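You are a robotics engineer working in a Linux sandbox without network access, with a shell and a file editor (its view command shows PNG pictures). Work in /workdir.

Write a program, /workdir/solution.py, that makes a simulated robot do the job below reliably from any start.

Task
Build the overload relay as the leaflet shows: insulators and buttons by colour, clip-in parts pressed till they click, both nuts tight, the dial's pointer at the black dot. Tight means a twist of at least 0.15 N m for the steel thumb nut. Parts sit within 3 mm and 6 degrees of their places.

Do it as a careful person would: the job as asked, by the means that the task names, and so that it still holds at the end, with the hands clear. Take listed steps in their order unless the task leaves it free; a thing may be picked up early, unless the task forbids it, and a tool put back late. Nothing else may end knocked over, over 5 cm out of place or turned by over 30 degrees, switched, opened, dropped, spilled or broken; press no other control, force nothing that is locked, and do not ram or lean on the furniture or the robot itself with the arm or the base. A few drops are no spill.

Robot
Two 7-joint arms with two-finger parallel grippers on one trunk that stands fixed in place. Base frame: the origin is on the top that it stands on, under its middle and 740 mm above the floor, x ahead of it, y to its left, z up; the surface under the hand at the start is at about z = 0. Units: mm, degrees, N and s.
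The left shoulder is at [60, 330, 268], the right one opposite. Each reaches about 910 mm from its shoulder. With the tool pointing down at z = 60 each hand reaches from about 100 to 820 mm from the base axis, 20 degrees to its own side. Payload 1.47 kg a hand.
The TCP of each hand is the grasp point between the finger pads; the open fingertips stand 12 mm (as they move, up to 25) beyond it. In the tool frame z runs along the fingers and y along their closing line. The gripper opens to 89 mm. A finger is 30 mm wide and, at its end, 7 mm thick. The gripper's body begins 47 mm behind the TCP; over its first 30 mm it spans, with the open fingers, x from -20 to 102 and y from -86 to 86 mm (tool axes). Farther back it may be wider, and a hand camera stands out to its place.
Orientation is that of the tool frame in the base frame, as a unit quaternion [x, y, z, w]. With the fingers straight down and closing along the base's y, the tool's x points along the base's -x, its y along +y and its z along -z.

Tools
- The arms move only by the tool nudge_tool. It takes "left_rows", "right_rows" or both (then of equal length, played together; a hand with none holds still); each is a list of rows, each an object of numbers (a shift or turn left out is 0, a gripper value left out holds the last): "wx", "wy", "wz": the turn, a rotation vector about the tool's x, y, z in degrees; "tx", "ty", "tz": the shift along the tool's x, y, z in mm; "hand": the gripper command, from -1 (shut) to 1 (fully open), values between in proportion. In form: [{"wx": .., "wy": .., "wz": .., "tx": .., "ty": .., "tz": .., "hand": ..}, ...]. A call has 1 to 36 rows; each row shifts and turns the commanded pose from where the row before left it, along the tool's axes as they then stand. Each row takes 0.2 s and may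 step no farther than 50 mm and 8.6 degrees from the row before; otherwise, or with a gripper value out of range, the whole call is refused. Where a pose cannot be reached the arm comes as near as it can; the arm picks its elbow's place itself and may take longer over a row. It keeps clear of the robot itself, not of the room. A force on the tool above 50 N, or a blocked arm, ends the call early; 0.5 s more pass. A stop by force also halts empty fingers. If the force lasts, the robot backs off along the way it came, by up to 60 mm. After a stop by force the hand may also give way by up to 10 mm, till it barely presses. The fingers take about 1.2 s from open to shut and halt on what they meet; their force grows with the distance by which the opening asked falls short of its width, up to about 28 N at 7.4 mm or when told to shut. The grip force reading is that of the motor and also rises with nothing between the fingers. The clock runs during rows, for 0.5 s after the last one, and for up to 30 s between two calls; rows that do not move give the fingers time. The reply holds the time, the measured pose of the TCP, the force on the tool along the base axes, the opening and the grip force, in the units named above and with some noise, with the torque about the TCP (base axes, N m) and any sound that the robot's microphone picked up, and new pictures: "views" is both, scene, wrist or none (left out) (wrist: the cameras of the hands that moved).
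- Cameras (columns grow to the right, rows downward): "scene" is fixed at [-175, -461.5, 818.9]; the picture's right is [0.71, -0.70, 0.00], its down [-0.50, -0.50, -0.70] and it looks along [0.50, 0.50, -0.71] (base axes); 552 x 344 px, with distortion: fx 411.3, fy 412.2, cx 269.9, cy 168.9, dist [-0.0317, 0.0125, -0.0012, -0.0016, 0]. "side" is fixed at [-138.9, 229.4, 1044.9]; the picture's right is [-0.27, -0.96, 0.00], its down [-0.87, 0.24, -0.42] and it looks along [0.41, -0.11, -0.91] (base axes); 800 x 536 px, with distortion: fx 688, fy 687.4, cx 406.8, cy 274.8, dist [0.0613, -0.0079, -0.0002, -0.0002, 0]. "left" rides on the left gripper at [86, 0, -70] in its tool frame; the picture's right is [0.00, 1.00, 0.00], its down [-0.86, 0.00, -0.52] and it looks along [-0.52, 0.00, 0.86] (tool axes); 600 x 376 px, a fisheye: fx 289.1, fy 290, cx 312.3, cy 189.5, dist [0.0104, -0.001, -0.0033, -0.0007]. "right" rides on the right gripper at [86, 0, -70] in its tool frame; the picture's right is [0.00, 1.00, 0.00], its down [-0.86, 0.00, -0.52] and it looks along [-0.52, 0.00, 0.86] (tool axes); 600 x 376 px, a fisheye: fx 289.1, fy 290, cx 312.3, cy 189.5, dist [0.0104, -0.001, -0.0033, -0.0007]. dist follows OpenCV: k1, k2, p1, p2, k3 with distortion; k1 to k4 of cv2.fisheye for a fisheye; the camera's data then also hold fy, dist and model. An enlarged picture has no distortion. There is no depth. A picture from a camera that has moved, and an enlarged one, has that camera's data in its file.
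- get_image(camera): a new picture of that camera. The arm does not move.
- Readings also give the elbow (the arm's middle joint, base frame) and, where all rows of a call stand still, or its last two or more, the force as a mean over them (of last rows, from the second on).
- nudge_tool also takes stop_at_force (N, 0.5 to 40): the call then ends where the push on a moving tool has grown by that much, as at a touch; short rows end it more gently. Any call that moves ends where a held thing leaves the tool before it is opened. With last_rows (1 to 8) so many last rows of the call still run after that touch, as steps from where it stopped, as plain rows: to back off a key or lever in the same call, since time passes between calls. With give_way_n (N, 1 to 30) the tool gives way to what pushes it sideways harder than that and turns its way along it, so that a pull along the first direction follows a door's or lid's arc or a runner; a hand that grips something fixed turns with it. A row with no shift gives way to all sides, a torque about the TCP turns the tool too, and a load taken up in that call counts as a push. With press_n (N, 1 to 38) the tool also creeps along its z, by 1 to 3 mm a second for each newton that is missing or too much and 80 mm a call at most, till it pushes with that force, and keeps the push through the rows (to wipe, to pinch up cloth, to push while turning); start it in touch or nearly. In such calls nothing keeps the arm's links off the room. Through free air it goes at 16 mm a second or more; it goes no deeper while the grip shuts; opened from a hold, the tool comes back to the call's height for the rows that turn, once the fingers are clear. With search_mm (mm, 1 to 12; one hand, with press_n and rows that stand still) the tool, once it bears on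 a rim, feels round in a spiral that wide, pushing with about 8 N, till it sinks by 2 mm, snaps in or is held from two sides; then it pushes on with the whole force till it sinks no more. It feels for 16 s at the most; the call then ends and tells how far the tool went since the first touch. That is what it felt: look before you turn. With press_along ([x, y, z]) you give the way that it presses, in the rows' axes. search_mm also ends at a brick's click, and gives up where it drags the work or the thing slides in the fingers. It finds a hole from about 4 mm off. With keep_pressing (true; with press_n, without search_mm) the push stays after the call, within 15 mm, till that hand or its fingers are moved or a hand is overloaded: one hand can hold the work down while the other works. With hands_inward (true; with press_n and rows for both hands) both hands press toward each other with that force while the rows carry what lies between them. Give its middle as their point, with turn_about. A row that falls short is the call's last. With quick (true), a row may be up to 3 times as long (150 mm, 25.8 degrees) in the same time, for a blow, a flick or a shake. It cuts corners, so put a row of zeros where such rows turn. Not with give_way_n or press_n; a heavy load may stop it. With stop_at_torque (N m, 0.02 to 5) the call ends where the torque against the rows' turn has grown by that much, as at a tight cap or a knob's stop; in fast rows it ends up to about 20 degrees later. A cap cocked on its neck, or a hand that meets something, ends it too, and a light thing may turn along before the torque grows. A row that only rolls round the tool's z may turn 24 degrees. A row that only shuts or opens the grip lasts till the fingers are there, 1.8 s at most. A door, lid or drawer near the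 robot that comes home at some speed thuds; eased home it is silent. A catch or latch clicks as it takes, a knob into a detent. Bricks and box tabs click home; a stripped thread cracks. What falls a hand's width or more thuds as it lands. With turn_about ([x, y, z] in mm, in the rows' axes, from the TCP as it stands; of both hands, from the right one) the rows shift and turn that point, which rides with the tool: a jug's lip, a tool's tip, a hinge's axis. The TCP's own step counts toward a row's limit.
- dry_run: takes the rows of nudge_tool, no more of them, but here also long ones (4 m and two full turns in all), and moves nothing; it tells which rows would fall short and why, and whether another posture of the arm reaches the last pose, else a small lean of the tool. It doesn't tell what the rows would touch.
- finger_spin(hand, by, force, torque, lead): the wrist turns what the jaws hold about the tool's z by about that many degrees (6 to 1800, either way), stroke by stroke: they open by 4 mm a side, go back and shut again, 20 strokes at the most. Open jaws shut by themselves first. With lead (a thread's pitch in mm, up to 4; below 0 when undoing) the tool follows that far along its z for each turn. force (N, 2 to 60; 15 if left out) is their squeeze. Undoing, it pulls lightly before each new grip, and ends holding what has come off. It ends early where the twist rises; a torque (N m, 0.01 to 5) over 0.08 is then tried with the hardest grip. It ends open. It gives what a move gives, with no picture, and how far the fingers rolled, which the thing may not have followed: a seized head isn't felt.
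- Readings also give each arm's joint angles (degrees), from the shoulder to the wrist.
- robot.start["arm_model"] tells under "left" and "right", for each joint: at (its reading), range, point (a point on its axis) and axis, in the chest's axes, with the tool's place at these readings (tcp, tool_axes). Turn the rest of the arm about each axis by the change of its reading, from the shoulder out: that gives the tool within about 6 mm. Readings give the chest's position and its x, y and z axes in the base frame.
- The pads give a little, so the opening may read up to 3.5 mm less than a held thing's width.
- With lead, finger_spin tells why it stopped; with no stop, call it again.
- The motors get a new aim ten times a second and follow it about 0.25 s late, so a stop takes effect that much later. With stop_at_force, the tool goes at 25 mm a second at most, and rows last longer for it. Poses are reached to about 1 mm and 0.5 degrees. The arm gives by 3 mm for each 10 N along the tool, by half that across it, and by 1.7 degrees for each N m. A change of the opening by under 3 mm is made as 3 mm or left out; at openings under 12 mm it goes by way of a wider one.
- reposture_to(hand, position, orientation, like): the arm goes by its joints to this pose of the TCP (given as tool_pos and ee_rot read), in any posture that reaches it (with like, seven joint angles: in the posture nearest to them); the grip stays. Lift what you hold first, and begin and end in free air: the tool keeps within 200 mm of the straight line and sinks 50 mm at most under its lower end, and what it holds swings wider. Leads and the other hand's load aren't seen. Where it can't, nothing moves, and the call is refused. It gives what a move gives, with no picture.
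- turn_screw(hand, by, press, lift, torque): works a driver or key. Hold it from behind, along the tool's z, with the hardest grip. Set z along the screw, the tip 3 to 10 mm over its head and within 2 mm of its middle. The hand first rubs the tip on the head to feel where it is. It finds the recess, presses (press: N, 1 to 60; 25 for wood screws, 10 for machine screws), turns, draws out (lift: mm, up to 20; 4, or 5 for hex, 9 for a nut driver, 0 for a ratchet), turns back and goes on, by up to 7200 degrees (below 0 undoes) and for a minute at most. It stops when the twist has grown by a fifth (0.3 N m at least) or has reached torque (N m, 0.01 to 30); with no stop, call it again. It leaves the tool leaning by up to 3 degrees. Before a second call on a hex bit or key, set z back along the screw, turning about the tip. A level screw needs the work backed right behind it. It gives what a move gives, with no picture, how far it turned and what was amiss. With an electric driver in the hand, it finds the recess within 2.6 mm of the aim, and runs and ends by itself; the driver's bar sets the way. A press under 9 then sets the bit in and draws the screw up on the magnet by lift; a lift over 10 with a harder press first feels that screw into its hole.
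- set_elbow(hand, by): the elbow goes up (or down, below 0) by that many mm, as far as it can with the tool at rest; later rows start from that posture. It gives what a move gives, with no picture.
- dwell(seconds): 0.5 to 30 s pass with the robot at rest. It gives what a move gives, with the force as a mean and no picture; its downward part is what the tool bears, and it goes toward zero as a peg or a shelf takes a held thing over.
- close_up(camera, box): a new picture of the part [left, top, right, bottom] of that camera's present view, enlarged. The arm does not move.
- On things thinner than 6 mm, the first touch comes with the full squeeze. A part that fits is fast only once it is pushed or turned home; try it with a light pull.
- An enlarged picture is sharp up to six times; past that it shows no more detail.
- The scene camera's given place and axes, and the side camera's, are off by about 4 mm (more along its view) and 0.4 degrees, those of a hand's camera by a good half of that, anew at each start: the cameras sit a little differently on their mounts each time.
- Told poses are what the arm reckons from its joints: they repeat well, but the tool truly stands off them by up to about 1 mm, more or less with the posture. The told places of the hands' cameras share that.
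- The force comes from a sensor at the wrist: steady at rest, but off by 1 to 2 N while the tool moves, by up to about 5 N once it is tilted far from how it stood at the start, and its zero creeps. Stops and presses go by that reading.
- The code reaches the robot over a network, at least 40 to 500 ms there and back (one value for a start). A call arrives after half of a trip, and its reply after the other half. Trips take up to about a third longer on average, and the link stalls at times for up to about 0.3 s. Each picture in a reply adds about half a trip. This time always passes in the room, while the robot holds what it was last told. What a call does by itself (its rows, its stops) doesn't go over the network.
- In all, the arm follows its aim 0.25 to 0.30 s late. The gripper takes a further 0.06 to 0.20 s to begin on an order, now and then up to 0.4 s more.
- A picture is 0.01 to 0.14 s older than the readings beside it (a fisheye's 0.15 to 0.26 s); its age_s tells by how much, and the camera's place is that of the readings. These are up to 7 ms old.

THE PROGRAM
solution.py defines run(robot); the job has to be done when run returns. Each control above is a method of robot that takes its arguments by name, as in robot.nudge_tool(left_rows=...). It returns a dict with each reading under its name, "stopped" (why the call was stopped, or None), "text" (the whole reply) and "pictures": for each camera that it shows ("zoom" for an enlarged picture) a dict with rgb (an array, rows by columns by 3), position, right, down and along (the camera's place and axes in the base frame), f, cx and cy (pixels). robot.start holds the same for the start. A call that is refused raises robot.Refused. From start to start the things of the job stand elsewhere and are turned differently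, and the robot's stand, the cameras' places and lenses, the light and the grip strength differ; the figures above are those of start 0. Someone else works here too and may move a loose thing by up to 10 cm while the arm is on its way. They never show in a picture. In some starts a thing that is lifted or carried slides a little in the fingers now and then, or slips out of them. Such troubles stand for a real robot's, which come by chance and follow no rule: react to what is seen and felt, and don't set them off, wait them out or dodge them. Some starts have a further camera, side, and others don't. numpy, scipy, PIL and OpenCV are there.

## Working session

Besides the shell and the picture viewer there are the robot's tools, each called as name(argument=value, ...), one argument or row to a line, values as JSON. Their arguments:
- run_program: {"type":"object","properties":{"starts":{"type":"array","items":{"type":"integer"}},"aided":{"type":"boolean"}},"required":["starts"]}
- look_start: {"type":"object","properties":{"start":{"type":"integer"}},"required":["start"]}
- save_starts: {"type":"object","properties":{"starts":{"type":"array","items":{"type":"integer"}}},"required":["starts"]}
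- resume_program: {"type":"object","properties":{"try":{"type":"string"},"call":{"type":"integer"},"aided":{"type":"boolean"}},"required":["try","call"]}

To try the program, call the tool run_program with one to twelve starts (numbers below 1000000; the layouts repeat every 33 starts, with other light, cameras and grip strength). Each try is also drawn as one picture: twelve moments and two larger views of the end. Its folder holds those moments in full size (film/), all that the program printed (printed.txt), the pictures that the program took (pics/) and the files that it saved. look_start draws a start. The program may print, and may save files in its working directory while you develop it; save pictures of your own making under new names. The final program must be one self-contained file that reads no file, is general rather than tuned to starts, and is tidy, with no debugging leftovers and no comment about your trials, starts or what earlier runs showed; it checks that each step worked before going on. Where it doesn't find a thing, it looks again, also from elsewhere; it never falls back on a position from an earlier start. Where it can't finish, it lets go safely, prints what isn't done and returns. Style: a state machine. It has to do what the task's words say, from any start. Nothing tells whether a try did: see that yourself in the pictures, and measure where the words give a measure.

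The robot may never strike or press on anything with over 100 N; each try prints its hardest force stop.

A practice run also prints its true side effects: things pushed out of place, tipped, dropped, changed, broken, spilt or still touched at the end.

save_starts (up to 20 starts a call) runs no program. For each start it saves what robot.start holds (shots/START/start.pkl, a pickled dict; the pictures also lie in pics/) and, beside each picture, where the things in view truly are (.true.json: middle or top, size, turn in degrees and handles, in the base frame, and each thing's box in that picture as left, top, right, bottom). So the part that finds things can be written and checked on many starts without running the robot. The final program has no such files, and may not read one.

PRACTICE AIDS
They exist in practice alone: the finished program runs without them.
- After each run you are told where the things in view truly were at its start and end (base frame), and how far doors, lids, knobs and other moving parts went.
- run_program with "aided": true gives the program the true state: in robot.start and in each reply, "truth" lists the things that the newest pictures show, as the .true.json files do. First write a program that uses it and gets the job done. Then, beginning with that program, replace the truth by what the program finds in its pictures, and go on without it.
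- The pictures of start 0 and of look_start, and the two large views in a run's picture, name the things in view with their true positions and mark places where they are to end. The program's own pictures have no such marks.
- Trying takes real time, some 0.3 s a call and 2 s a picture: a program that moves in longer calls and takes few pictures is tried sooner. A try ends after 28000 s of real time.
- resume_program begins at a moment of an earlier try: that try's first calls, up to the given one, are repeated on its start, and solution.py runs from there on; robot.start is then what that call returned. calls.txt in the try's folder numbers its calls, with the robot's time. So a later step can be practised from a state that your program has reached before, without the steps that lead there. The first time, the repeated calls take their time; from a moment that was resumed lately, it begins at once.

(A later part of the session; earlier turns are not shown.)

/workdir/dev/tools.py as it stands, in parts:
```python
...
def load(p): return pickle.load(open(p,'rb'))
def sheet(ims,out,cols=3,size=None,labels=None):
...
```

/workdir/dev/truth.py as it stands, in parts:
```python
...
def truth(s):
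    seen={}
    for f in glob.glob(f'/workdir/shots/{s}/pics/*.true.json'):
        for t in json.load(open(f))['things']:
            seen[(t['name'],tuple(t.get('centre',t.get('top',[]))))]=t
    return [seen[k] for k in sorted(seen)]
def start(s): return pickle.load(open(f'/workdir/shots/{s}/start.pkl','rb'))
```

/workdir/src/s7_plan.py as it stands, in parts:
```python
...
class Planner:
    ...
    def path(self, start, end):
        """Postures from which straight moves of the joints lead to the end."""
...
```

```bash
cd /workdir && cat src/s7_plan.py src/s8_rig.py
```

```text
# ---------------------------------------------------------------------------------------
# The world as the robot knows it, and ways through it
# ---------------------------------------------------------------------------------------

TRAVEL_MARGIN = 14.0
LENS = np.array([86.0, 0.0, -70.0])
POINTING_DOWN = turn(y=180)


class Trouble(Exception):
    """A step did not work out."""


class World:
    def __init__(self, arms):
        self.bench = None
        self.robot_fittings = [(MAST_FOOT, np.eye(4)), (MAST, MAST_AT)]
        self.robot_fittings += [(ARM_FOOT, shift(*arm.shoulder[:2])) for arm in arms.values()]
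        self.stands, self.leaflet, self.things = [], [], []

    def bodies(self, but=None):
        loose = [(thing.kind.shape, thing.pose) for thing in self.things if thing is not but]
        return self.robot_fittings + self.stands + self.leaflet + loose

    def clearance(self, balls, but=None):
        """How far each group of balls (centre and radius) is from all that stands still."""
        centres, radii = balls[..., :3], balls[..., 3]
        free = centres[..., 2] - radii
        if self.bench is not None:
            local = apply(inverse(self.bench), centres)
            free = np.minimum(local[..., 2], TABLE_HIGH[1] - local[..., 1]) - radii
        for shape, pose in self.bodies(but):
            offset = centres - apply(pose, shape.centre)
            near = dots(offset, offset) < (shape.reach + radii + 50) ** 2
            if near.any():
                distance = shape.distance(apply(inverse(pose), centres[near])) - radii[near]
                free[near] = np.minimum(free[near], distance - shape.leeway)
        return np.minimum((free - 0.12 * (radii - 3)).min(-1), 50)


def carry_balls(poses, balls):
    """The balls of the tool frame, at each of several tool poses."""
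    centres = np.einsum("nij,kj->nki", poses[:, :3, :3], balls[:, :3]) + poses[:, None, :3, 3]
    return np.concatenate([centres, np.broadcast_to(balls[:, 3:], (*centres.shape[:2], 1))], -1)


def ball_gap(first, second):
    a, b = first[..., :3], second[..., :3]
    square = dots(a, a)[..., None] + dots(b, b)[..., None, :] - 2 * a @ np.swapaxes(b, -1, -2)
    return (np.sqrt(np.maximum(square, 0)) - first[..., 3, None] - second[..., None, :, 3]).min((-1, -2))


class Planner:
    """Postures and paths of one arm, with a given opening and load, while the other one rests."""

    SEEDS = np.array([(0, 0, 0, 110, 0, 70, 0), (0, 10, 0, 100, 90, 80, 0), (0, 10, 0, 100, -90, 80, 0),
                      (0, 30, 0, 70, 0, 140, 0), (0, 10, 0, 130, 0, -20, 0), (0, 20, 0, 90, 160, -60, 0),
                      (0, 20, 0, 90, -160, -60, 0)], float)

    def __init__(self, arm, world, other_balls, load_balls, but=None):
        self.arm, self.world, self.other, self.load, self.but = arm, world, other_balls, load_balls, but

    def clearance(self, postures):
        links = self.arm.balls(postures)
        hand = carry_balls(self.arm.tools(postures), self.load)
        link = self.arm.ball_link
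        moving = np.concatenate([links[:, link >= 2], hand], 1)
        own = np.minimum(ball_gap(hand, links[:, link <= 4]), ball_gap(links[:, link >= 5], links[:, link <= 2]))
        wrist = ball_gap(hand, links[:, link == 5]) + 5
        return np.min([self.world.clearance(moving, self.but), own - 8, wrist, ball_gap(moving, self.other) - 20], 0)

    def strain(self, postures):
        """How awkward postures are: near joint limits, stretched, or with the elbow swung out."""
        room = np.minimum(postures - self.arm.low, self.arm.high - postures)
        return ((np.maximum(1 - room / 25, 0) ** 2).sum(-1) * 3 + np.maximum(1 - postures[..., 3] / 55, 0) * 4
                + np.abs(postures[..., 2]) / 90 + np.abs(postures[..., 4]) / 250
                + np.maximum(1 - np.abs(postures[..., 5]) / 25, 0))

    def postures(self, goals):
        """Postures that reach tool poses, and the number of the pose that each one reaches."""
        which = np.repeat(np.arange(len(goals)), len(self.SEEDS))
        seeds = np.tile(self.SEEDS, (len(goals), 1))
        wrist = goals[which, :3, 3] - 240 * goals[which, :3, 2] - self.arm.shoulder
        seeds[:, 0] = heading(wrist.T) * self.arm.axes[0, 2]
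        tools = self.arm.tools(seeds)
        roll = np.arctan2(dots(tools[:, :3, 1], goals[which, :3, 0]), dots(tools[:, :3, 0], goals[which, :3, 0]))
        seeds[:, 6] = np.degrees(roll) * self.arm.axes[6, 2]
        postures, reached = self.arm.solve(goals[which], seeds, settle=0.3, rounds=30)
        return postures[reached], which[reached]

    def approach(self, tracks, costs, margin=0.3):
        """The best of several straight tracks of tool poses, each from its innermost pose outward.

        Gives its number, its cost and the posture in free air, over its outer end, to enter it from.
        """
        tracks = np.asarray(tracks)
        postures, which = self.postures(tracks[:, 0])
        cost = np.asarray(costs, float)[which]
        worst = np.zeros(len(which))
        best = None
        stages = [(k, 0) for k in range(tracks.shape[1])] + [(-1, rise) for rise in range(25, 200, 25)]
        for count, (k, rise) in enumerate(stages):
            if not len(which):
                break
            moved, reached = self.arm.solve(shift(z=rise) @ tracks[which, k], postures, rounds=6)
            free = self.clearance(moved)
            worst = np.maximum(worst, self.strain(moved))
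            keep = reached & (free > margin) & (np.abs(moved - postures).max(1) < 35)
            if count >= tracks.shape[1] - 1:
                done = keep & (free > TRAVEL_MARGIN + 4)
                total = np.where(done, cost + worst + rise / 150, np.inf)
                if done.any() and (best is None or total.min() < best[1]):
                    best = which[total.argmin()], total.min(), moved[total.argmin()]
                keep &= ~done
            postures, which, cost, worst = moved[keep], which[keep], cost[keep], worst[keep]
        return best

    def is_free(self, start, end, margin):
        count = int(np.abs(end - start) @ (1, 1, 1, 1, 0.6, 0.6, 0.3) / 2.5) + 2
        postures = np.linspace(start, end, count + 1)[1:]
        return all(self.clearance(part).min() > margin for part in (postures[count // 2 % 6::6], postures))

    def path(self, start, end):
        """Postures from which straight moves of the joints lead to the end."""
        margin = min(TRAVEL_MARGIN, self.clearance(np.array([start, end])).min() - 2)
        if self.is_free(start, end, margin):
            return [end]
        ends = np.array([start, end])
        for rise in (50, 120, 220):
            lifted, reached = self.arm.solve(shift(z=rise) @ self.arm.tools(ends), ends, rounds=12)
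            way = [start, *np.where(reached[:, None], lifted, ends), end]
            if all(self.is_free(a, b, margin) for a, b in zip(way, way[1:])):
                return self.shortened(way, margin)
        return self.shortened(self.explored(start, end, margin), margin)

    def explored(self, start, end, margin):
        """A way found by growing random trees of postures from both ends."""
        random = np.random.default_rng(1)
        trees = [[[start]], [[end]]]
        low = np.maximum(np.minimum(start, end) - (50, 60, 25, 60, 40, 50, 30), self.arm.low + 5)
        high = np.minimum(np.maximum(start, end) + (50, 20, 25, 20, 40, 50, 30), self.arm.high - 5)
        for _ in range(400):
            posture = random.uniform(low, high)
            if self.clearance(posture[None])[0] < 25:
                continue
            joined = []
            for tree in trees:
                for way in sorted(tree, key=lambda way: np.abs(way[-1] - posture).sum())[:2]:
                    if self.is_free(way[-1], posture, margin):
                        tree.append(way + [posture])
                        joined.append(tree[-1])
                        break
            if len(joined) == 2:
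                return joined[0] + joined[1][-2::-1]
        raise Trouble("no free way for the arm")

    def shortened(self, way, margin):
        kept, here = [], 0
        while here < len(way) - 1:
            here = next(k for k in range(len(way) - 1, here, -1)
                        if k == here + 1 or self.is_free(way[here], way[k], margin))
            kept.append(way[here])
        return kept


def looking_poses(target, distance, slants, sight=24.0):
    """Tool poses whose camera sees a point, from all round; sight is its angle off the tool's z."""
    lens = shift(z=-distance) @ turn(y=sight) @ shift(*-LENS)
    return np.array([shift(*target) @ turn(z=yaw) @ POINTING_DOWN @ turn(y=-slant) @ lens
                     for slant in slants for yaw in range(0, 360, 20)])


# ---------------------------------------------------------------------------------------
# The robot: readings, moves and pictures
# ---------------------------------------------------------------------------------------

WIDEST = 88.8


def row_of(move):
    return dict(zip(("tx", "ty", "tz", "wx", "wy", "wz"), map(float, (*move[:3, 3], *turn_of(move)))))


class Rig:
    def __init__(self, robot):
        self.robot, self.reading = robot, robot.start
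        self.arms = {hand: Arm(hand, robot.start) for hand in HANDS}
        self.world = World(self.arms)
        self.lenses = {hand: View(robot.start["pictures"][hand], self.tool(hand)) for hand in HANDS}
        self.mounts = {hand: np.zeros(6) for hand in HANDS}
        self.rests = {hand: self.posture(hand) for hand in HANDS}
        self.loads = dict.fromkeys(HANDS)
        self.heard = []

    def tool(self, hand):
        pose = shift(*self.reading[f"{hand}_tool_pos"])
        pose[:3, :3] = Rotation.from_quat(self.reading[f"{hand}_ee_rot"]).as_matrix()
        return pose

    def posture(self, hand):
        return np.array(self.reading[f"{hand}_joint angles"])

    def gap(self, hand):
        return self.reading[f"{hand}_finger_gap"]

    def force(self, hand):
        return np.array(self.reading[f"{hand}_force"])

    def call(self, control, **arguments):
        self.reading = getattr(self.robot, control)(**arguments)
        return self.reading

    def play(self, hand, rows, **options):
        """Plays rows; tells why they were stopped, if they were."""
        for first in range(0, len(rows), 36):
            if self.call("nudge_tool", **{f"{hand}_rows": rows[first:first + 36]}, **options)["stopped"]:
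                break
        return self.reading["stopped"]

    def rows_to(self, hand, goal, pace):
        here = self.tool(hand)
        distance, angle = apart(here, goal)
        poses = [between(here, goal, s) for s in np.linspace(0, 1, int(max(distance / pace, angle / 6)) + 2)]
        return [row_of(inverse(a) @ b) for a, b in zip(poses, poses[1:])]

    def glide(self, hand, goal, pace=20.0):
        """Moves the tool in a straight line through free air."""
        if self.play(hand, self.rows_to(hand, goal, pace)):
            raise Trouble(f"the {hand} hand was stopped on its way")

    def settle(self, hand, goal):
        """Takes out what a move has left of the way to its goal."""
        for _ in range(3):
            distance, angle = apart(self.tool(hand) @ shift(z=30), goal @ shift(z=30))
            if distance < 0.25 and angle < 0.3:
                break
            self.glide(hand, goal, 10.0)

    def grip(self, hand, gap):
        self.play(hand, [{"hand": float(np.clip(2 * gap / WIDEST - 1, -1, 1))}])

    def balls(self, hand, posture):
        arm = self.arms[hand]
        return np.concatenate([arm.balls(posture[None])[0],
                               carry_balls(arm.tools(posture[None]), hand_balls(self.gap(hand)))[0]])

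    def planner(self, hand, gap=None, load=None, but=None, other_posture=None):
        """load is a shape and its pose in the tool frame; but is a thing that is no obstacle."""
        other = HANDS[hand == "left"]
        balls = hand_balls(self.gap(hand) if gap is None else gap)
        if load is not None:
            balls = np.concatenate([balls, carry_balls(load[1][None], load[0].balls())[0]])
        other_balls = self.balls(other, self.rests[other] if other_posture is None else other_posture)
        return Planner(self.arms[hand], self.world, other_balls, balls, but)

    def travel(self, hand, posture):
        """Sends the other arm to rest, then this one to a posture."""
        other = HANDS[hand == "left"]
        self.swing(other, self.rests[other])
        self.swing(hand, posture)

    def swing(self, hand, goal):
        arm, start = self.arms[hand], self.posture(hand)
        distance, angle = apart(*arm.tools(np.array([start, goal])))
        if distance < 3 and angle < 1.5 and np.abs(arm.balls(start[None]) - arm.balls(goal[None])).max() < 30:
            return
        planner = self.planner(hand, load=self.loads[hand], other_posture=self.posture(HANDS[hand == "left"]))
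        pending = planner.path(start, goal)
        while pending:
            tools = arm.tools(np.linspace(start, pending[0], 13))
            places = tools[:, :3, 3]
            bow = np.linalg.norm(places - np.linspace(places[0], places[-1], 13), axis=1).max()
            if bow > 110 or places[:, 2].min() < min(places[0, 2], places[-1, 2]) - 25:
                pending.insert(0, (start + pending[0]) / 2)
                continue
            start = pending.pop(0)
            try:
                self.call("reposture_to", hand=hand, position=places[-1].tolist(), like=start.tolist(),
                          orientation=Rotation.from_matrix(tools[-1, :3, :3]).as_quat().tolist())
            except self.robot.Refused as refusal:
                raise Trouble(f"the {hand} arm can't go there: {refusal}") from refusal
            astray = np.abs(arm.balls(self.posture(hand)[None]) - arm.balls(start[None])).max() > 40
            if self.reading["stopped"] or astray:
                raise Trouble(f"the {hand} arm did not get where it was sent")

    def snap(self, hand, target, width):
        """An enlarged picture of a hand's camera, about that many mm wide round a point."""
        lens, tool = self.lenses[hand], self.tool(hand)
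        camera = tool @ inverse(lens.tool) @ lens.corrected(self.mounts[hand])
        half = np.clip(lens.focal[0] * np.arctan(width / 2 / np.linalg.norm(target - camera[:3, 3])), 30, 180)
        middle = np.clip(lens.project(target, camera), half, lens.size - half)
        corners = np.round([*(middle - half), *(middle + half)]).astype(int).tolist()
        picture = self.robot.close_up(camera=hand, box=corners)["pictures"]["zoom"]
        view = View(picture, tool, self.gap(hand), self.mounts[hand])
        view.arm_balls = np.concatenate([self.arms[hand].balls(self.posture(hand)[None])[0],
                                         self.balls(HANDS[hand == "left"], self.posture(HANDS[hand == "left"]))])
        return view

    def look_from(self, hands, poses, costs):
        """Brings the hand that suits best to one of the poses, and tells which hand."""
        options = []
        for hand in hands:
            planner = self.planner(hand)
            postures, which = planner.postures(poses)
            if len(which):
                cost = costs[which] + planner.strain(postures) + np.abs(postures - self.posture(hand)).max(1) / 200
                cost[planner.clearance(postures) < TRAVEL_MARGIN + 8] = np.inf
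                options += [(cost.min(), hand, postures[cost.argmin()])] if cost.min() < np.inf else []
        if not options:
            raise Trouble("no hand can look from there")
        _, hand, posture = min(options, key=lambda option: option[0])
        self.travel(hand, posture)
        return hand
```

```bash
cd /workdir && cat dev/vt.py dev/truth.py dev/t7.py dev/tools.py
```

```text
from tools import *
import glob
for f in sorted(glob.glob('/workdir/src/s*.py')): exec(compile(open(f).read(),f,'exec'))
def toolpose(st,h):
    T=shift(*st[h+'_tool_pos']); T[:3,:3]=Rotation.from_quat(st[h+'_ee_rot']).as_matrix(); return T
def lview(path,h,mount=None):
    p=load(path); return View(p,toolpose(p['state'],h),p['state'][h+'_finger_gap'],mount)
def draw(v,items,gamma=0.7,k=1,blockers=()):
    im=(255*(v.rgb/255.)**gamma).astype(np.uint8)
    im=cv2.resize(im,None,fx=k,fy=k,interpolation=cv2.INTER_CUBIC)
    for sh,pose in items:
        _,_,px,n=v.visible_edges(sh,pose,blockers)
        for p in (px+0.5)*k-0.5: cv2.circle(im,(int(p[0]*16),int(p[1]*16)),14,(0,255,0),-1,cv2.LINE_AA,4)
    return im
def dims(shape,ms,poses):
    """per-solid corrections from matches"""
    for k,s in enumerate(shape.solids):
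        A=[];B=[];W=[]
        for m,pose in zip(ms,poses):
            sel=shape.owner[m.numbers]==k
            if not sel.any(): continue
            P=m.points[sel]; r=m.misfit(pose)[sel]
            g=np.stack([(dots(m.view.project(apply(pose,P+0.01*e))-m.found[sel],m.normals[sel])-r)/0.01 for e in np.eye(3)],1)
            u=(P-s.centre)/np.maximum(s.half,1e-9)
            if s.is_mark: u[:,2]=1
            sx,sy=g[:,0]*u[:,0]/2,g[:,1]*u[:,1]/2
            if s.is_round: sx,sy=sx+sy,0*sy
            A.append(np.stack([g[:,0],g[:,1],sx,sy,g[:,2]*(1-u[:,2])/2,g[:,2]*(1+u[:,2])/2],1));B.append(r);W.append(m.trust[sel])
        if not A: continue
        A=np.concatenate(A);B=np.concatenate(B);W=np.concatenate(W); x=np.zeros(6)
        for c in [4,3,2,1.5,1,1,.7,.7,.7]:
            w=W/(1+((B+A@x)/c)**2)**2
            x=-np.linalg.solve((A.T*w)@A+np.eye(6)*0.3,(A.T*w)@B)
        sz=2*s.half[:2]+x[2:4]
        print(k,'cyl' if s.is_round else 'box',s.colour,'size',sz[:1 if s.is_round else 2].round(2),'z',(s.centre[2]+np.array([-1,1])*s.half[2]+x[4:]).round(2),'at',(s.centre[:2]+x[:2]).round(2),'n',len(B),'good %.2f'%np.mean((np.abs(B+A@x)<0.8)*W))
def calib(views,shape,pose,mount,reaches=(6,4,3,2,1.5,1,1),extra=False):
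    x=np.r_[mount,np.zeros(6),np.zeros(3 if extra else 0)]
    mids=[v.middle.copy() for v in views]; fs=[v.focal.copy() for v in views]
    def setx(x):
        if extra:
            for v,m,f in zip(views,mids,fs): v.middle=m+x[12:14]; v.focal=f*(1+x[14]/100)
    for reach in reaches:
        setx(x)
        for v in views: v.camera=v.corrected(x[:6])
        ms=[Match(v,shape,pose@step(x[6:12]),(),reach) for v in views]
        def f(x):
            setx(x); return np.concatenate([m.misfit(pose@step(x[6:12]),m.view.corrected(x[:6])) for m in ms])
        x=robust_solve(f,x,np.array([4,4,4,.5,.5,.5,10,10,10,.5,.5,5,1,1,1.])[:len(x)],ms)
    r=f(x); print('calib',x.round(2),'med',np.median(np.abs(r)).round(2))
    for v in views: v.camera=v.corrected(x[:6])
    return x[:6],pose@step(x[6:12])
def fit6(vs,shape,pose,spread=(5,5,5,2,2,2),reaches=(2,1.2,0.8),blockers=()):
    x=np.zeros(6)
    for reach in reaches:
        ms=[Match(v,shape,pose@step(x),blockers,reach) for v in vs]
        x=robust_solve(lambda x:np.concatenate([m.misfit(pose@step(x)) for m in ms]),x,np.array(spread,float),ms)
    return pose@step(x),x
np.set_printoptions(suppress=True,linewidth=160)
import json,glob,pickle
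def truth(s):
    seen={}
    for f in glob.glob(f'/workdir/shots/{s}/pics/*.true.json'):
        for t in json.load(open(f))['things']:
            seen[(t['name'],tuple(t.get('centre',t.get('top',[]))))]=t
    return [seen[k] for k in sorted(seen)]
def start(s): return pickle.load(open(f'/workdir/shots/{s}/start.pkl','rb'))
from vt import *
from truth import *
import json
def frame(s):
    T=truth(s); p=np.mean([t['centre'] for t in T if t['name']=='copper pin'],0); b=np.mean([t['centre'] for t in T if 'barrier' in t['name']],0)
    yaw=heading(p-b)-heading([195+289.5,-38-83])
    return shift(p[0],p[1],p[2]-35)@turn(z=yaw)@shift(-195,38)
def proj(P,X):
    v=(X-P['position'])@np.array([P['right'],P['down'],P['along']]).T
    f=v[...,:2]/np.maximum(v[...,2:],1); r2=np.minimum((f**2).sum(-1,keepdims=True),2); d=P['dist']
    return f*(1+d[0]*r2+d[1]*r2*r2)*[P['f'],P['fy']]+[P['cx'],P['cy']]
if __name__=='__main__':
    from scipy.optimize import least_squares
    P=json.load(open('../runs/004_start0/pics/002_zoom.json')); P['rgb']=np.zeros((538,800,3),np.uint8); v=View(P); F=frame(0)
    def corners(x): return apply(shift(x[0],x[1],2)@turn(z=x[2])@turn(x=x[3]),[(-x[4]/2,x[5],0),(x[4]/2,x[5],0),(x[4]/2,0,0),(-x[4]/2,0,0)])
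    r=least_squares(lambda x:(v.project(apply(F,corners(x)))-[(36,162),(637,13),(697,386),(189,531)]).ravel(),[0,170,0,60,400,300]); print(r.x.round(1),r.fun.round(1),corners(r.x).round())
    ims=[];L=[]
    for s in [1,2,4,6,8,11,14,20,23,25,12,17,21,28,31]:
        F=frame(s); P=start(s)['pictures']['side']
        u,w=np.meshgrid(np.arange(-700,700,3.6),np.arange(600,-500,-3.6)); im=P['rgb'].copy()
        cv2.polylines(im,[proj(P,apply(F,corners(r.x))).astype(np.int32)],True,(255,0,0),2)
        ims.append(cv2.remap(im,proj(P,apply(F,np.stack([u,w,0*u],-1))).astype(np.float32),None,1)); L.append(s)
        cv2.line(ims[-1],(0,int(200/3.6)),(400,int(200/3.6)),(0,255,0),1)
    sheet(ims,'/tmp/a.png',5,None,L)
    rel={}
    for s in range(33):
        for t in truth(s): rel.setdefault(t['name'],[]).append([*apply(inverse(frame(s)),t['centre']),t['tilt']])
    for n,a in rel.items(): a=np.array(a); print(n,a.min(0).round(),a.max(0).round(),(a[:,3]>0).sum(),len(a), (a[:,2]>15).sum())
import pickle,glob,cv2,numpy as np
def load(p): return pickle.load(open(p,'rb'))
def sheet(ims,out,cols=3,size=None,labels=None):
    ims=[np.ascontiguousarray(i) for i in ims]
    if size: ims=[cv2.resize(i,(size,int(size*i.shape[0]/i.shape[1])),interpolation=cv2.INTER_AREA) for i in ims]
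    h=max(i.shape[0] for i in ims); w=max(i.shape[1] for i in ims)
    rows=(len(ims)+cols-1)//cols
    S=np.zeros((rows*h,cols*w,3),np.uint8)
    for k,i in enumerate(ims):
        i=i.copy()
        if labels: cv2.putText(i,str(labels[k]),(3,14),0,0.45,(255,255,0),1,cv2.LINE_AA)
        S[k//cols*h:k//cols*h+i.shape[0],k%cols*w:k%cols*w+i.shape[1]]=i
    cv2.imwrite(out,S[...,::-1])
```

View /workdir/start0/pics/000_side.png

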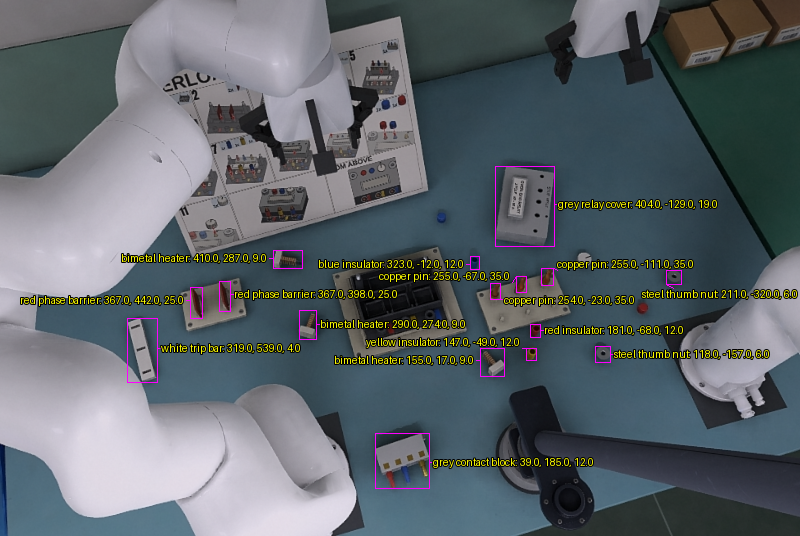

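```bash
cd /workdir && ls runs/004_start0 runs/004_start0/pics runs/006_start1 | head -120; python -c "
import sys; sys.path.insert(0,'dev')
from truth import *
for t in truth(0): print(t)
s=start(0)
print(s.keys())
for k,p in s['pictures'].items(): print(k,{a:b for a,b in p.items() if a!='rgb'},p['rgb'].shape)
"
```

```text
runs/004_start0:
a.pkl
b.pkl
c.pkl
calls.txt
d.pkl
e.pkl
f.pkl
film
film.png
g.pkl
pics
printed.txt
solution.py

runs/004_start0/pics:
000_left.json
000_left.png
000_right.json
000_right.png
000_scene.json
000_scene.png
000_side.json
000_side.png
002_zoom.json
002_zoom.png
003_zoom.json
003_zoom.png
004_zoom.json
004_zoom.png
005_zoom.json
005_zoom.png
006_zoom.json
006_zoom.png
007_zoom.json
007_zoom.png
010_left.json
010_left.png
011_zoom.json
011_zoom.png

runs/006_start1:
block_left0.pkl
block_left1.pkl
block_left2.pkl
block_left3.pkl
block_left4.pkl
block_left5.pkl
btn_left0.pkl
btn_left1.pkl
btn_left2.pkl
calls.txt
dial_right0.pkl
dial_right1.pkl
dial_right2.pkl
dial_right3.pkl
film
film.png
fix_left0.pkl
fix_left1.pkl
fix_left2.pkl
fix_left3.pkl
fix_left4.pkl
fix_right0.pkl
fix_right1.pkl
fix_right2.pkl
fix_right3.pkl
fix_right4.pkl
grip0_0.pkl
grip0_1.pkl
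grip0_2.pkl
grip0_3.pkl
grip0_4.pkl
grip1_0.pkl
grip1_1.pkl
grip1_2.pkl
grip1_3.pkl
grip1_4.pkl
gripall0_left0.pkl
gripall1_left0.pkl
leaf_left2.pkl
own0.pkl
own1.pkl
own2.pkl
own3.pkl
own4.pkl
ownz0.pkl
ownz1.pkl
ownz2.pkl
ownz3.pkl
ownz4.pkl
pics
printed.txt
solution.py
wide0.pkl
wide1.pkl
wide2.pkl
{'name': 'bimetal heater', 'centre': [155.0, 17.0, 9.0], 'size': [24.0, 20.0, 44.0], 'yaw': 109.0, 'tilt': 95, 'foot_top_z': [-3.0, 20.0], 'box': [132, -108, 188, -58]}
{'name': 'bimetal heater', 'centre': [290.0, 274.0, 9.0], 'size': [24.0, 20.0, 44.0], 'yaw': 59.0, 'tilt': 95, 'foot_top_z': [-3.0, 20.0], 'box': [360, -23, 399, 16]}
{'name': 'bimetal heater', 'centre': [410.0, 287.0, 9.0], 'size': [24.0, 20.0, 44.0], 'yaw': -23.0, 'tilt': 95, 'foot_top_z': [-3.0, 20.0], 'box': [365, 86, 403, 112]}
{'name': 'blue insulator', 'centre': [323.0, -12.0, 12.0], 'size': [13.0, 12.0, 24.0], 'yaw': 18.0, 'tilt': 0, 'foot_top_z': [0.0, 24.0], 'box': [137, 32, 157, 47]}
{'name': 'copper pin', 'centre': [254.0, -23.0, 35.0], 'size': [13.0, 13.0, 54.0], 'yaw': -89.0, 'tilt': 0, 'foot_top_z': [8.0, 62.0], 'box': [107, -23, 141, 4]}
{'name': 'copper pin', 'centre': [255.0, -111.0, 35.0], 'size': [13.0, 13.0, 54.0], 'yaw': -89.0, 'tilt': 0, 'foot_top_z': [8.0, 62.0], 'box': [57, -4, 92, 25]}
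{'name': 'copper pin', 'centre': [255.0, -67.0, 35.0], 'size': [13.0, 13.0, 54.0], 'yaw': -89.0, 'tilt': 0, 'foot_top_z': [8.0, 62.0], 'box': [80, -14, 115, 14]}
{'name': 'grey contact block', 'centre': [39.0, 185.0, 12.0], 'size': [76.0, 24.0, 59.0], 'yaw': -87.0, 'tilt': 90, 'foot_top_z': [0.0, 24.0]}
{'name': 'grey relay cover', 'centre': [404.0, -129.0, 19.0], 'size': [132.0, 84.0, 39.0], 'yaw': 154.0, 'tilt': 0, 'foot_top_z': [0.0, 39.0], 'box': [59, 46, 130, 161]}
{'name': 'red insulator', 'centre': [181.0, -68.0, 12.0], 'size': [13.0, 12.0, 24.0], 'yaw': 142.0, 'tilt': 0, 'foot_top_z': [0.0, 24.0], 'box': [94, -61, 124, -35]}
{'name': 'red phase barrier', 'centre': [367.0, 398.0, 25.0], 'size': [3.0, 40.0, 34.0], 'yaw': -89.0, 'tilt': 0, 'foot_top_z': [8.0, 42.0], 'box': [456, 55, 483, 92]}
{'name': 'red phase barrier', 'centre': [367.0, 442.0, 25.0], 'size': [3.0, 40.0, 34.0], 'yaw': -89.0, 'tilt': 0, 'foot_top_z': [8.0, 42.0], 'box': [483, 59, 511, 97]}
{'name': 'steel thumb nut', 'centre': [118.0, -157.0, 6.0], 'size': [22.0, 21.0, 12.0], 'yaw': -76.0, 'tilt': 0, 'foot_top_z': [0.0, 12.0], 'box': [53, -78, 85, -46]}
{'name': 'steel thumb nut', 'centre': [211.0, -320.0, 6.0], 'size': [22.0, 21.0, 12.0], 'yaw': -147.0, 'tilt': 0, 'foot_top_z': [0.0, 12.0], 'box': [10, 12, 21, 31]}
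{'name': 'white trip bar', 'centre': [319.0, 539.0, 4.0], 'size': [104.0, 20.0, 8.0], 'yaw': 6.0, 'tilt': 0, 'foot_top_z': [0.0, 8.0], 'box': [516, 10, 567, 96]}
{'name': 'yellow insulator', 'centre': [147.0, -49.0, 12.0], 'size': [13.0, 12.0, 24.0], 'yaw': -48.0, 'tilt': 0, 'foot_top_z': [0.0, 24.0], 'box': [104, -88, 138, -60]}
dict_keys(['stopped', 'text', 'time_s', 'left_tool_pos', 'left_ee_rot', 'left_force', 'left_torque', 'left_finger_gap', 'left_finger_force', 'left_joint angles', 'left_elbow', 'right_tool_pos', 'right_ee_rot', 'right_force', 'right_torque', 'right_finger_gap', 'right_finger_force', 'right_joint angles', 'right_elbow', 'chest position', 'chest axes', 'pictures', 'arm_model'])
scene {'position': array([-175. , -461.5,  818.9]), 'right': array([ 0.7097, -0.7045,  0.    ]), 'down': array([-0.5003, -0.5039, -0.7041]), 'along': array([ 0.4961,  0.4997, -0.7101]), 'f': 411.3, 'cx': 269.9, 'cy': 168.9, 'fy': 412.2, 'dist': array([-0.0317,  0.0125, -0.0012, -0.0016,  0.    ]), 'model': 'radial', 'age_s': 0.07} (344, 552, 3)
right {'position': array([ 371.9, -210.2,  348. ]), 'right': array([-1.8e-03,  1.0e+00, -7.0e-04]), 'down': array([0.8562, 0.002 , 0.5166]), 'along': array([ 5.166e-01,  3.000e-04, -8.562e-01]), 'f': 289.1, 'cx': 312.3, 'cy': 189.5, 'fy': 290.0, 'dist': array([ 0.0104, -0.001 , -0.0033, -0.0007]), 'model': 'fisheye', 'age_s': 0.22} (376, 600, 3)
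left {'position': array([331.3, 202.1, 369.2]), 'right': array([-1.6e-03,  1.0e+00, -8.0e-04]), 'down': array([0.8561, 0.0018, 0.5169]), 'along': array([ 5.169e-01,  2.000e-04, -8.561e-01]), 'f': 289.1, 'cx': 312.3, 'cy': 189.5, 'fy': 290.0, 'dist': array([ 0.0104, -0.001 , -0.0033, -0.0007]), 'model': 'fisheye', 'age_s': 0.186} (376, 600, 3)
side {'position': array([-138.9,  229.4, 1044.9]), 'right': array([-0.2681, -0.9634,  0.    ]), 'down': array([-0.8727,  0.2428, -0.4237]), 'along': array([ 0.4082, -0.1136, -0.9058]), 'f': 688.0, 'cx': 406.8, 'cy': 274.8, 'fy': 687.4, 'dist': array([ 0.0613, -0.0079, -0.0002, -0.0002,  0.    ]), 'model': 'radial', 'age_s': 0.107} (536, 800, 3)
```

View /workdir/runs/004_start0/pics/002_zoom.png

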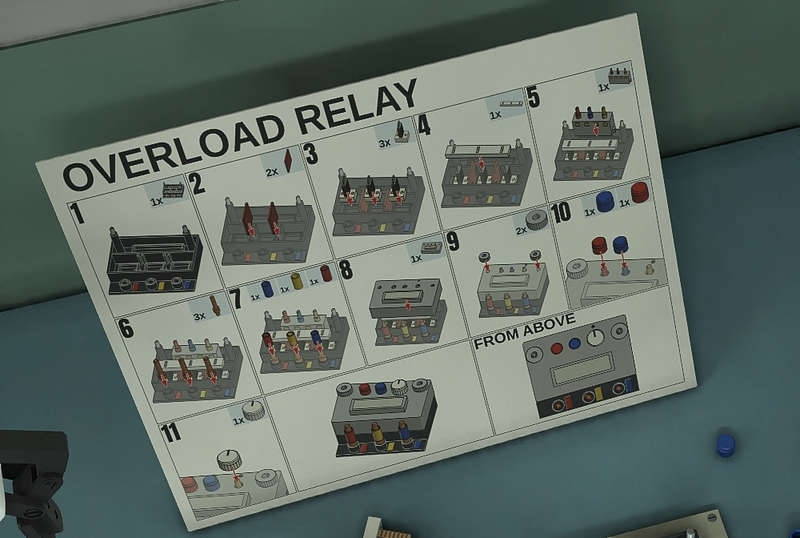

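```bash
cd /workdir/dev && python -c "
from tools import *
fs=['../runs/006_start1/wide0.pkl','../runs/006_start1/wide1.pkl','../runs/006_start1/wide2.pkl','../runs/005_start0/fix_left0.pkl','../runs/005_start0/fix_left5.pkl','../runs/006_start1/dial_right1.pkl']
ims=[load(f)['rgb'] for f in fs]
for f in fs: p=load(f); print(p['f'],p['rgb'].shape,p['position'],p['along'])
sheet(ims,'/tmp/a.png',3,500)
"; cat base.py
```

```text
289.1 (376, 600, 3) [350.2  14.6 420.5] [ 0.0011  0.5163 -0.8564]
296.2 (600, 600, 3) [350.4  14.7 420.6] [ 0.0011  0.5162 -0.8564]
139.9 (600, 600, 3) [350.5  14.8 420.6] [ 0.0012  0.5162 -0.8565]
604.1 (600, 600, 3) [280.1 127.9 250.3] [ 0.0159 -0.0025 -0.9999]
604.9 (600, 600, 3) [283.2   9.5 218.1] [-0.0011  0.5142 -0.8577]
2238.2 (600, 600, 3) [ 433.7 -459.5  131.3] [-7.18e-01 -1.00e-04 -6.96e-01]
import numpy as np, cv2, pickle
from scipy.spatial.transform import Rotation as Rot

def unit(v):
    v=np.asarray(v,float); return v/np.linalg.norm(v)
def rz(d): return Rot.from_euler('z',d,degrees=True).as_matrix()
def rax(a,d): return Rot.from_rotvec(unit(a)*np.radians(d)).as_matrix()
DOWN=np.diag([-1.,1,-1])
def down(yaw=0,pitch=0): return rz(yaw)@DOWN@rax([0,1,0],pitch)
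CAM=np.array([86.,0,-70]); CAMDIR=unit([-0.517,0,0.856])
class Bot:
    def __init__(s,robot):
        s.r=robot; s.last=robot.start; s.n=0
    def pose(s,h):
        return np.array(s.last[h+'_tool_pos']),Rot.from_quat(s.last[h+'_ee_rot']).as_matrix()
    def rows(s,h,p,R=None,step=45,astep=8,frm=None):
        p0,R0=frm or s.pose(h)
        if R is None: R=R0
        p=np.array(p,float)
        w=Rot.from_matrix(R0.T@R).as_rotvec()
        n=max(1,int(np.ceil(max(np.linalg.norm(p-p0)/step,np.degrees(np.linalg.norm(w))/astep))))
        out=[]
        for i in range(n):
            Ri=R0@Rot.from_rotvec(w*i/n).as_matrix()
            t=Ri.T@(p-p0)/n; ww=np.degrees(w)/n
            out.append(dict(zip(['tx','ty','tz','wx','wy','wz'],map(float,[*t,*ww]))))
        return out
    def call(s,name,**k):
        r=getattr(s.r,name)(**k)
        if 'left_tool_pos' in r: s.last=r
        return r
    def play(s,h,rows,**k):
        for i in range(0,len(rows),36):
            r=s.call('nudge_tool',**{h+'_rows':rows[i:i+36]},**k)
            if r['stopped']: print('STOP',r['stopped']); break
        return r
    def move(s,h,p,R=None,step=45,hand=None,**k):
        rows=s.rows(h,p,R,step)
        if hand is not None: rows[0]['hand']=hand
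        r=s.play(h,rows,**k)
        q,Q=s.pose(h)
        print('move',h,np.round(p,1),'err',np.round(q-p,1),'' if R is None else round(np.degrees(Rot.from_matrix(Q.T@R).magnitude()),2),'F',r[h+'_force'],'t',r['time_s'],'q',r[h+'_joint angles'])
        return r
    def view(s,h,target,dist,R):
        p=np.array(target)-R@(CAM+CAMDIR*dist)
        return s.move(h,p,R)
    def keep(s,pic,name):
        pic=dict(pic); pic['state']={k:v for k,v in s.last.items() if k not in('pictures','text')}
        pickle.dump(pic,open(name+'.pkl','wb')); return pic
    def snap(s,cam,name):
        return s.keep(s.call('get_image',camera=cam)['pictures'][cam],name)
    def zoom(s,cam,box,name):
        r=s.call('close_up',camera=cam,box=[int(b) for b in box])
        return s.keep(r['pictures']['zoom'],name)
    def zoom_at(s,h,target,size,name):
        p,R=s.pose(h)
        c=p+R@CAM; al=R@CAMDIR; ri=R[:,1]; dn=np.cross(al,ri)
        d=np.array(target)-c; v=np.array([d@ri,d@dn,d@al]); th=np.arctan2(np.hypot(*v[:2]),v[2])
        P=s.r.start['pictures'][h]
        uv=v[:2]/max(1e-9,np.hypot(*v[:2]))*th*P['f']+[P['cx'],P['cy']]
        r=size/2/np.linalg.norm(d)*P['f']
        return s.zoom(h,[max(0,uv[0]-r),max(0,uv[1]-r),min(600,uv[0]+r),min(376,uv[1]+r)],name)
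    def zoom_fixed(s,cam,target,size,name):
        P=s.r.start['pictures'][cam]
        d=np.array(target)-P['position']; v=np.array([d@P['right'],d@P['down'],d@P['along']])
        uv=v[:2]/v[2]*P['f']+[P['cx'],P['cy']]; r=size/2/v[2]*P['f']; H,W=P['rgb'].shape[:2]
        return s.zoom(cam,[max(0,uv[0]-r),max(0,uv[1]-r),min(W,uv[0]+r),min(H,uv[1]+r)],name)
```

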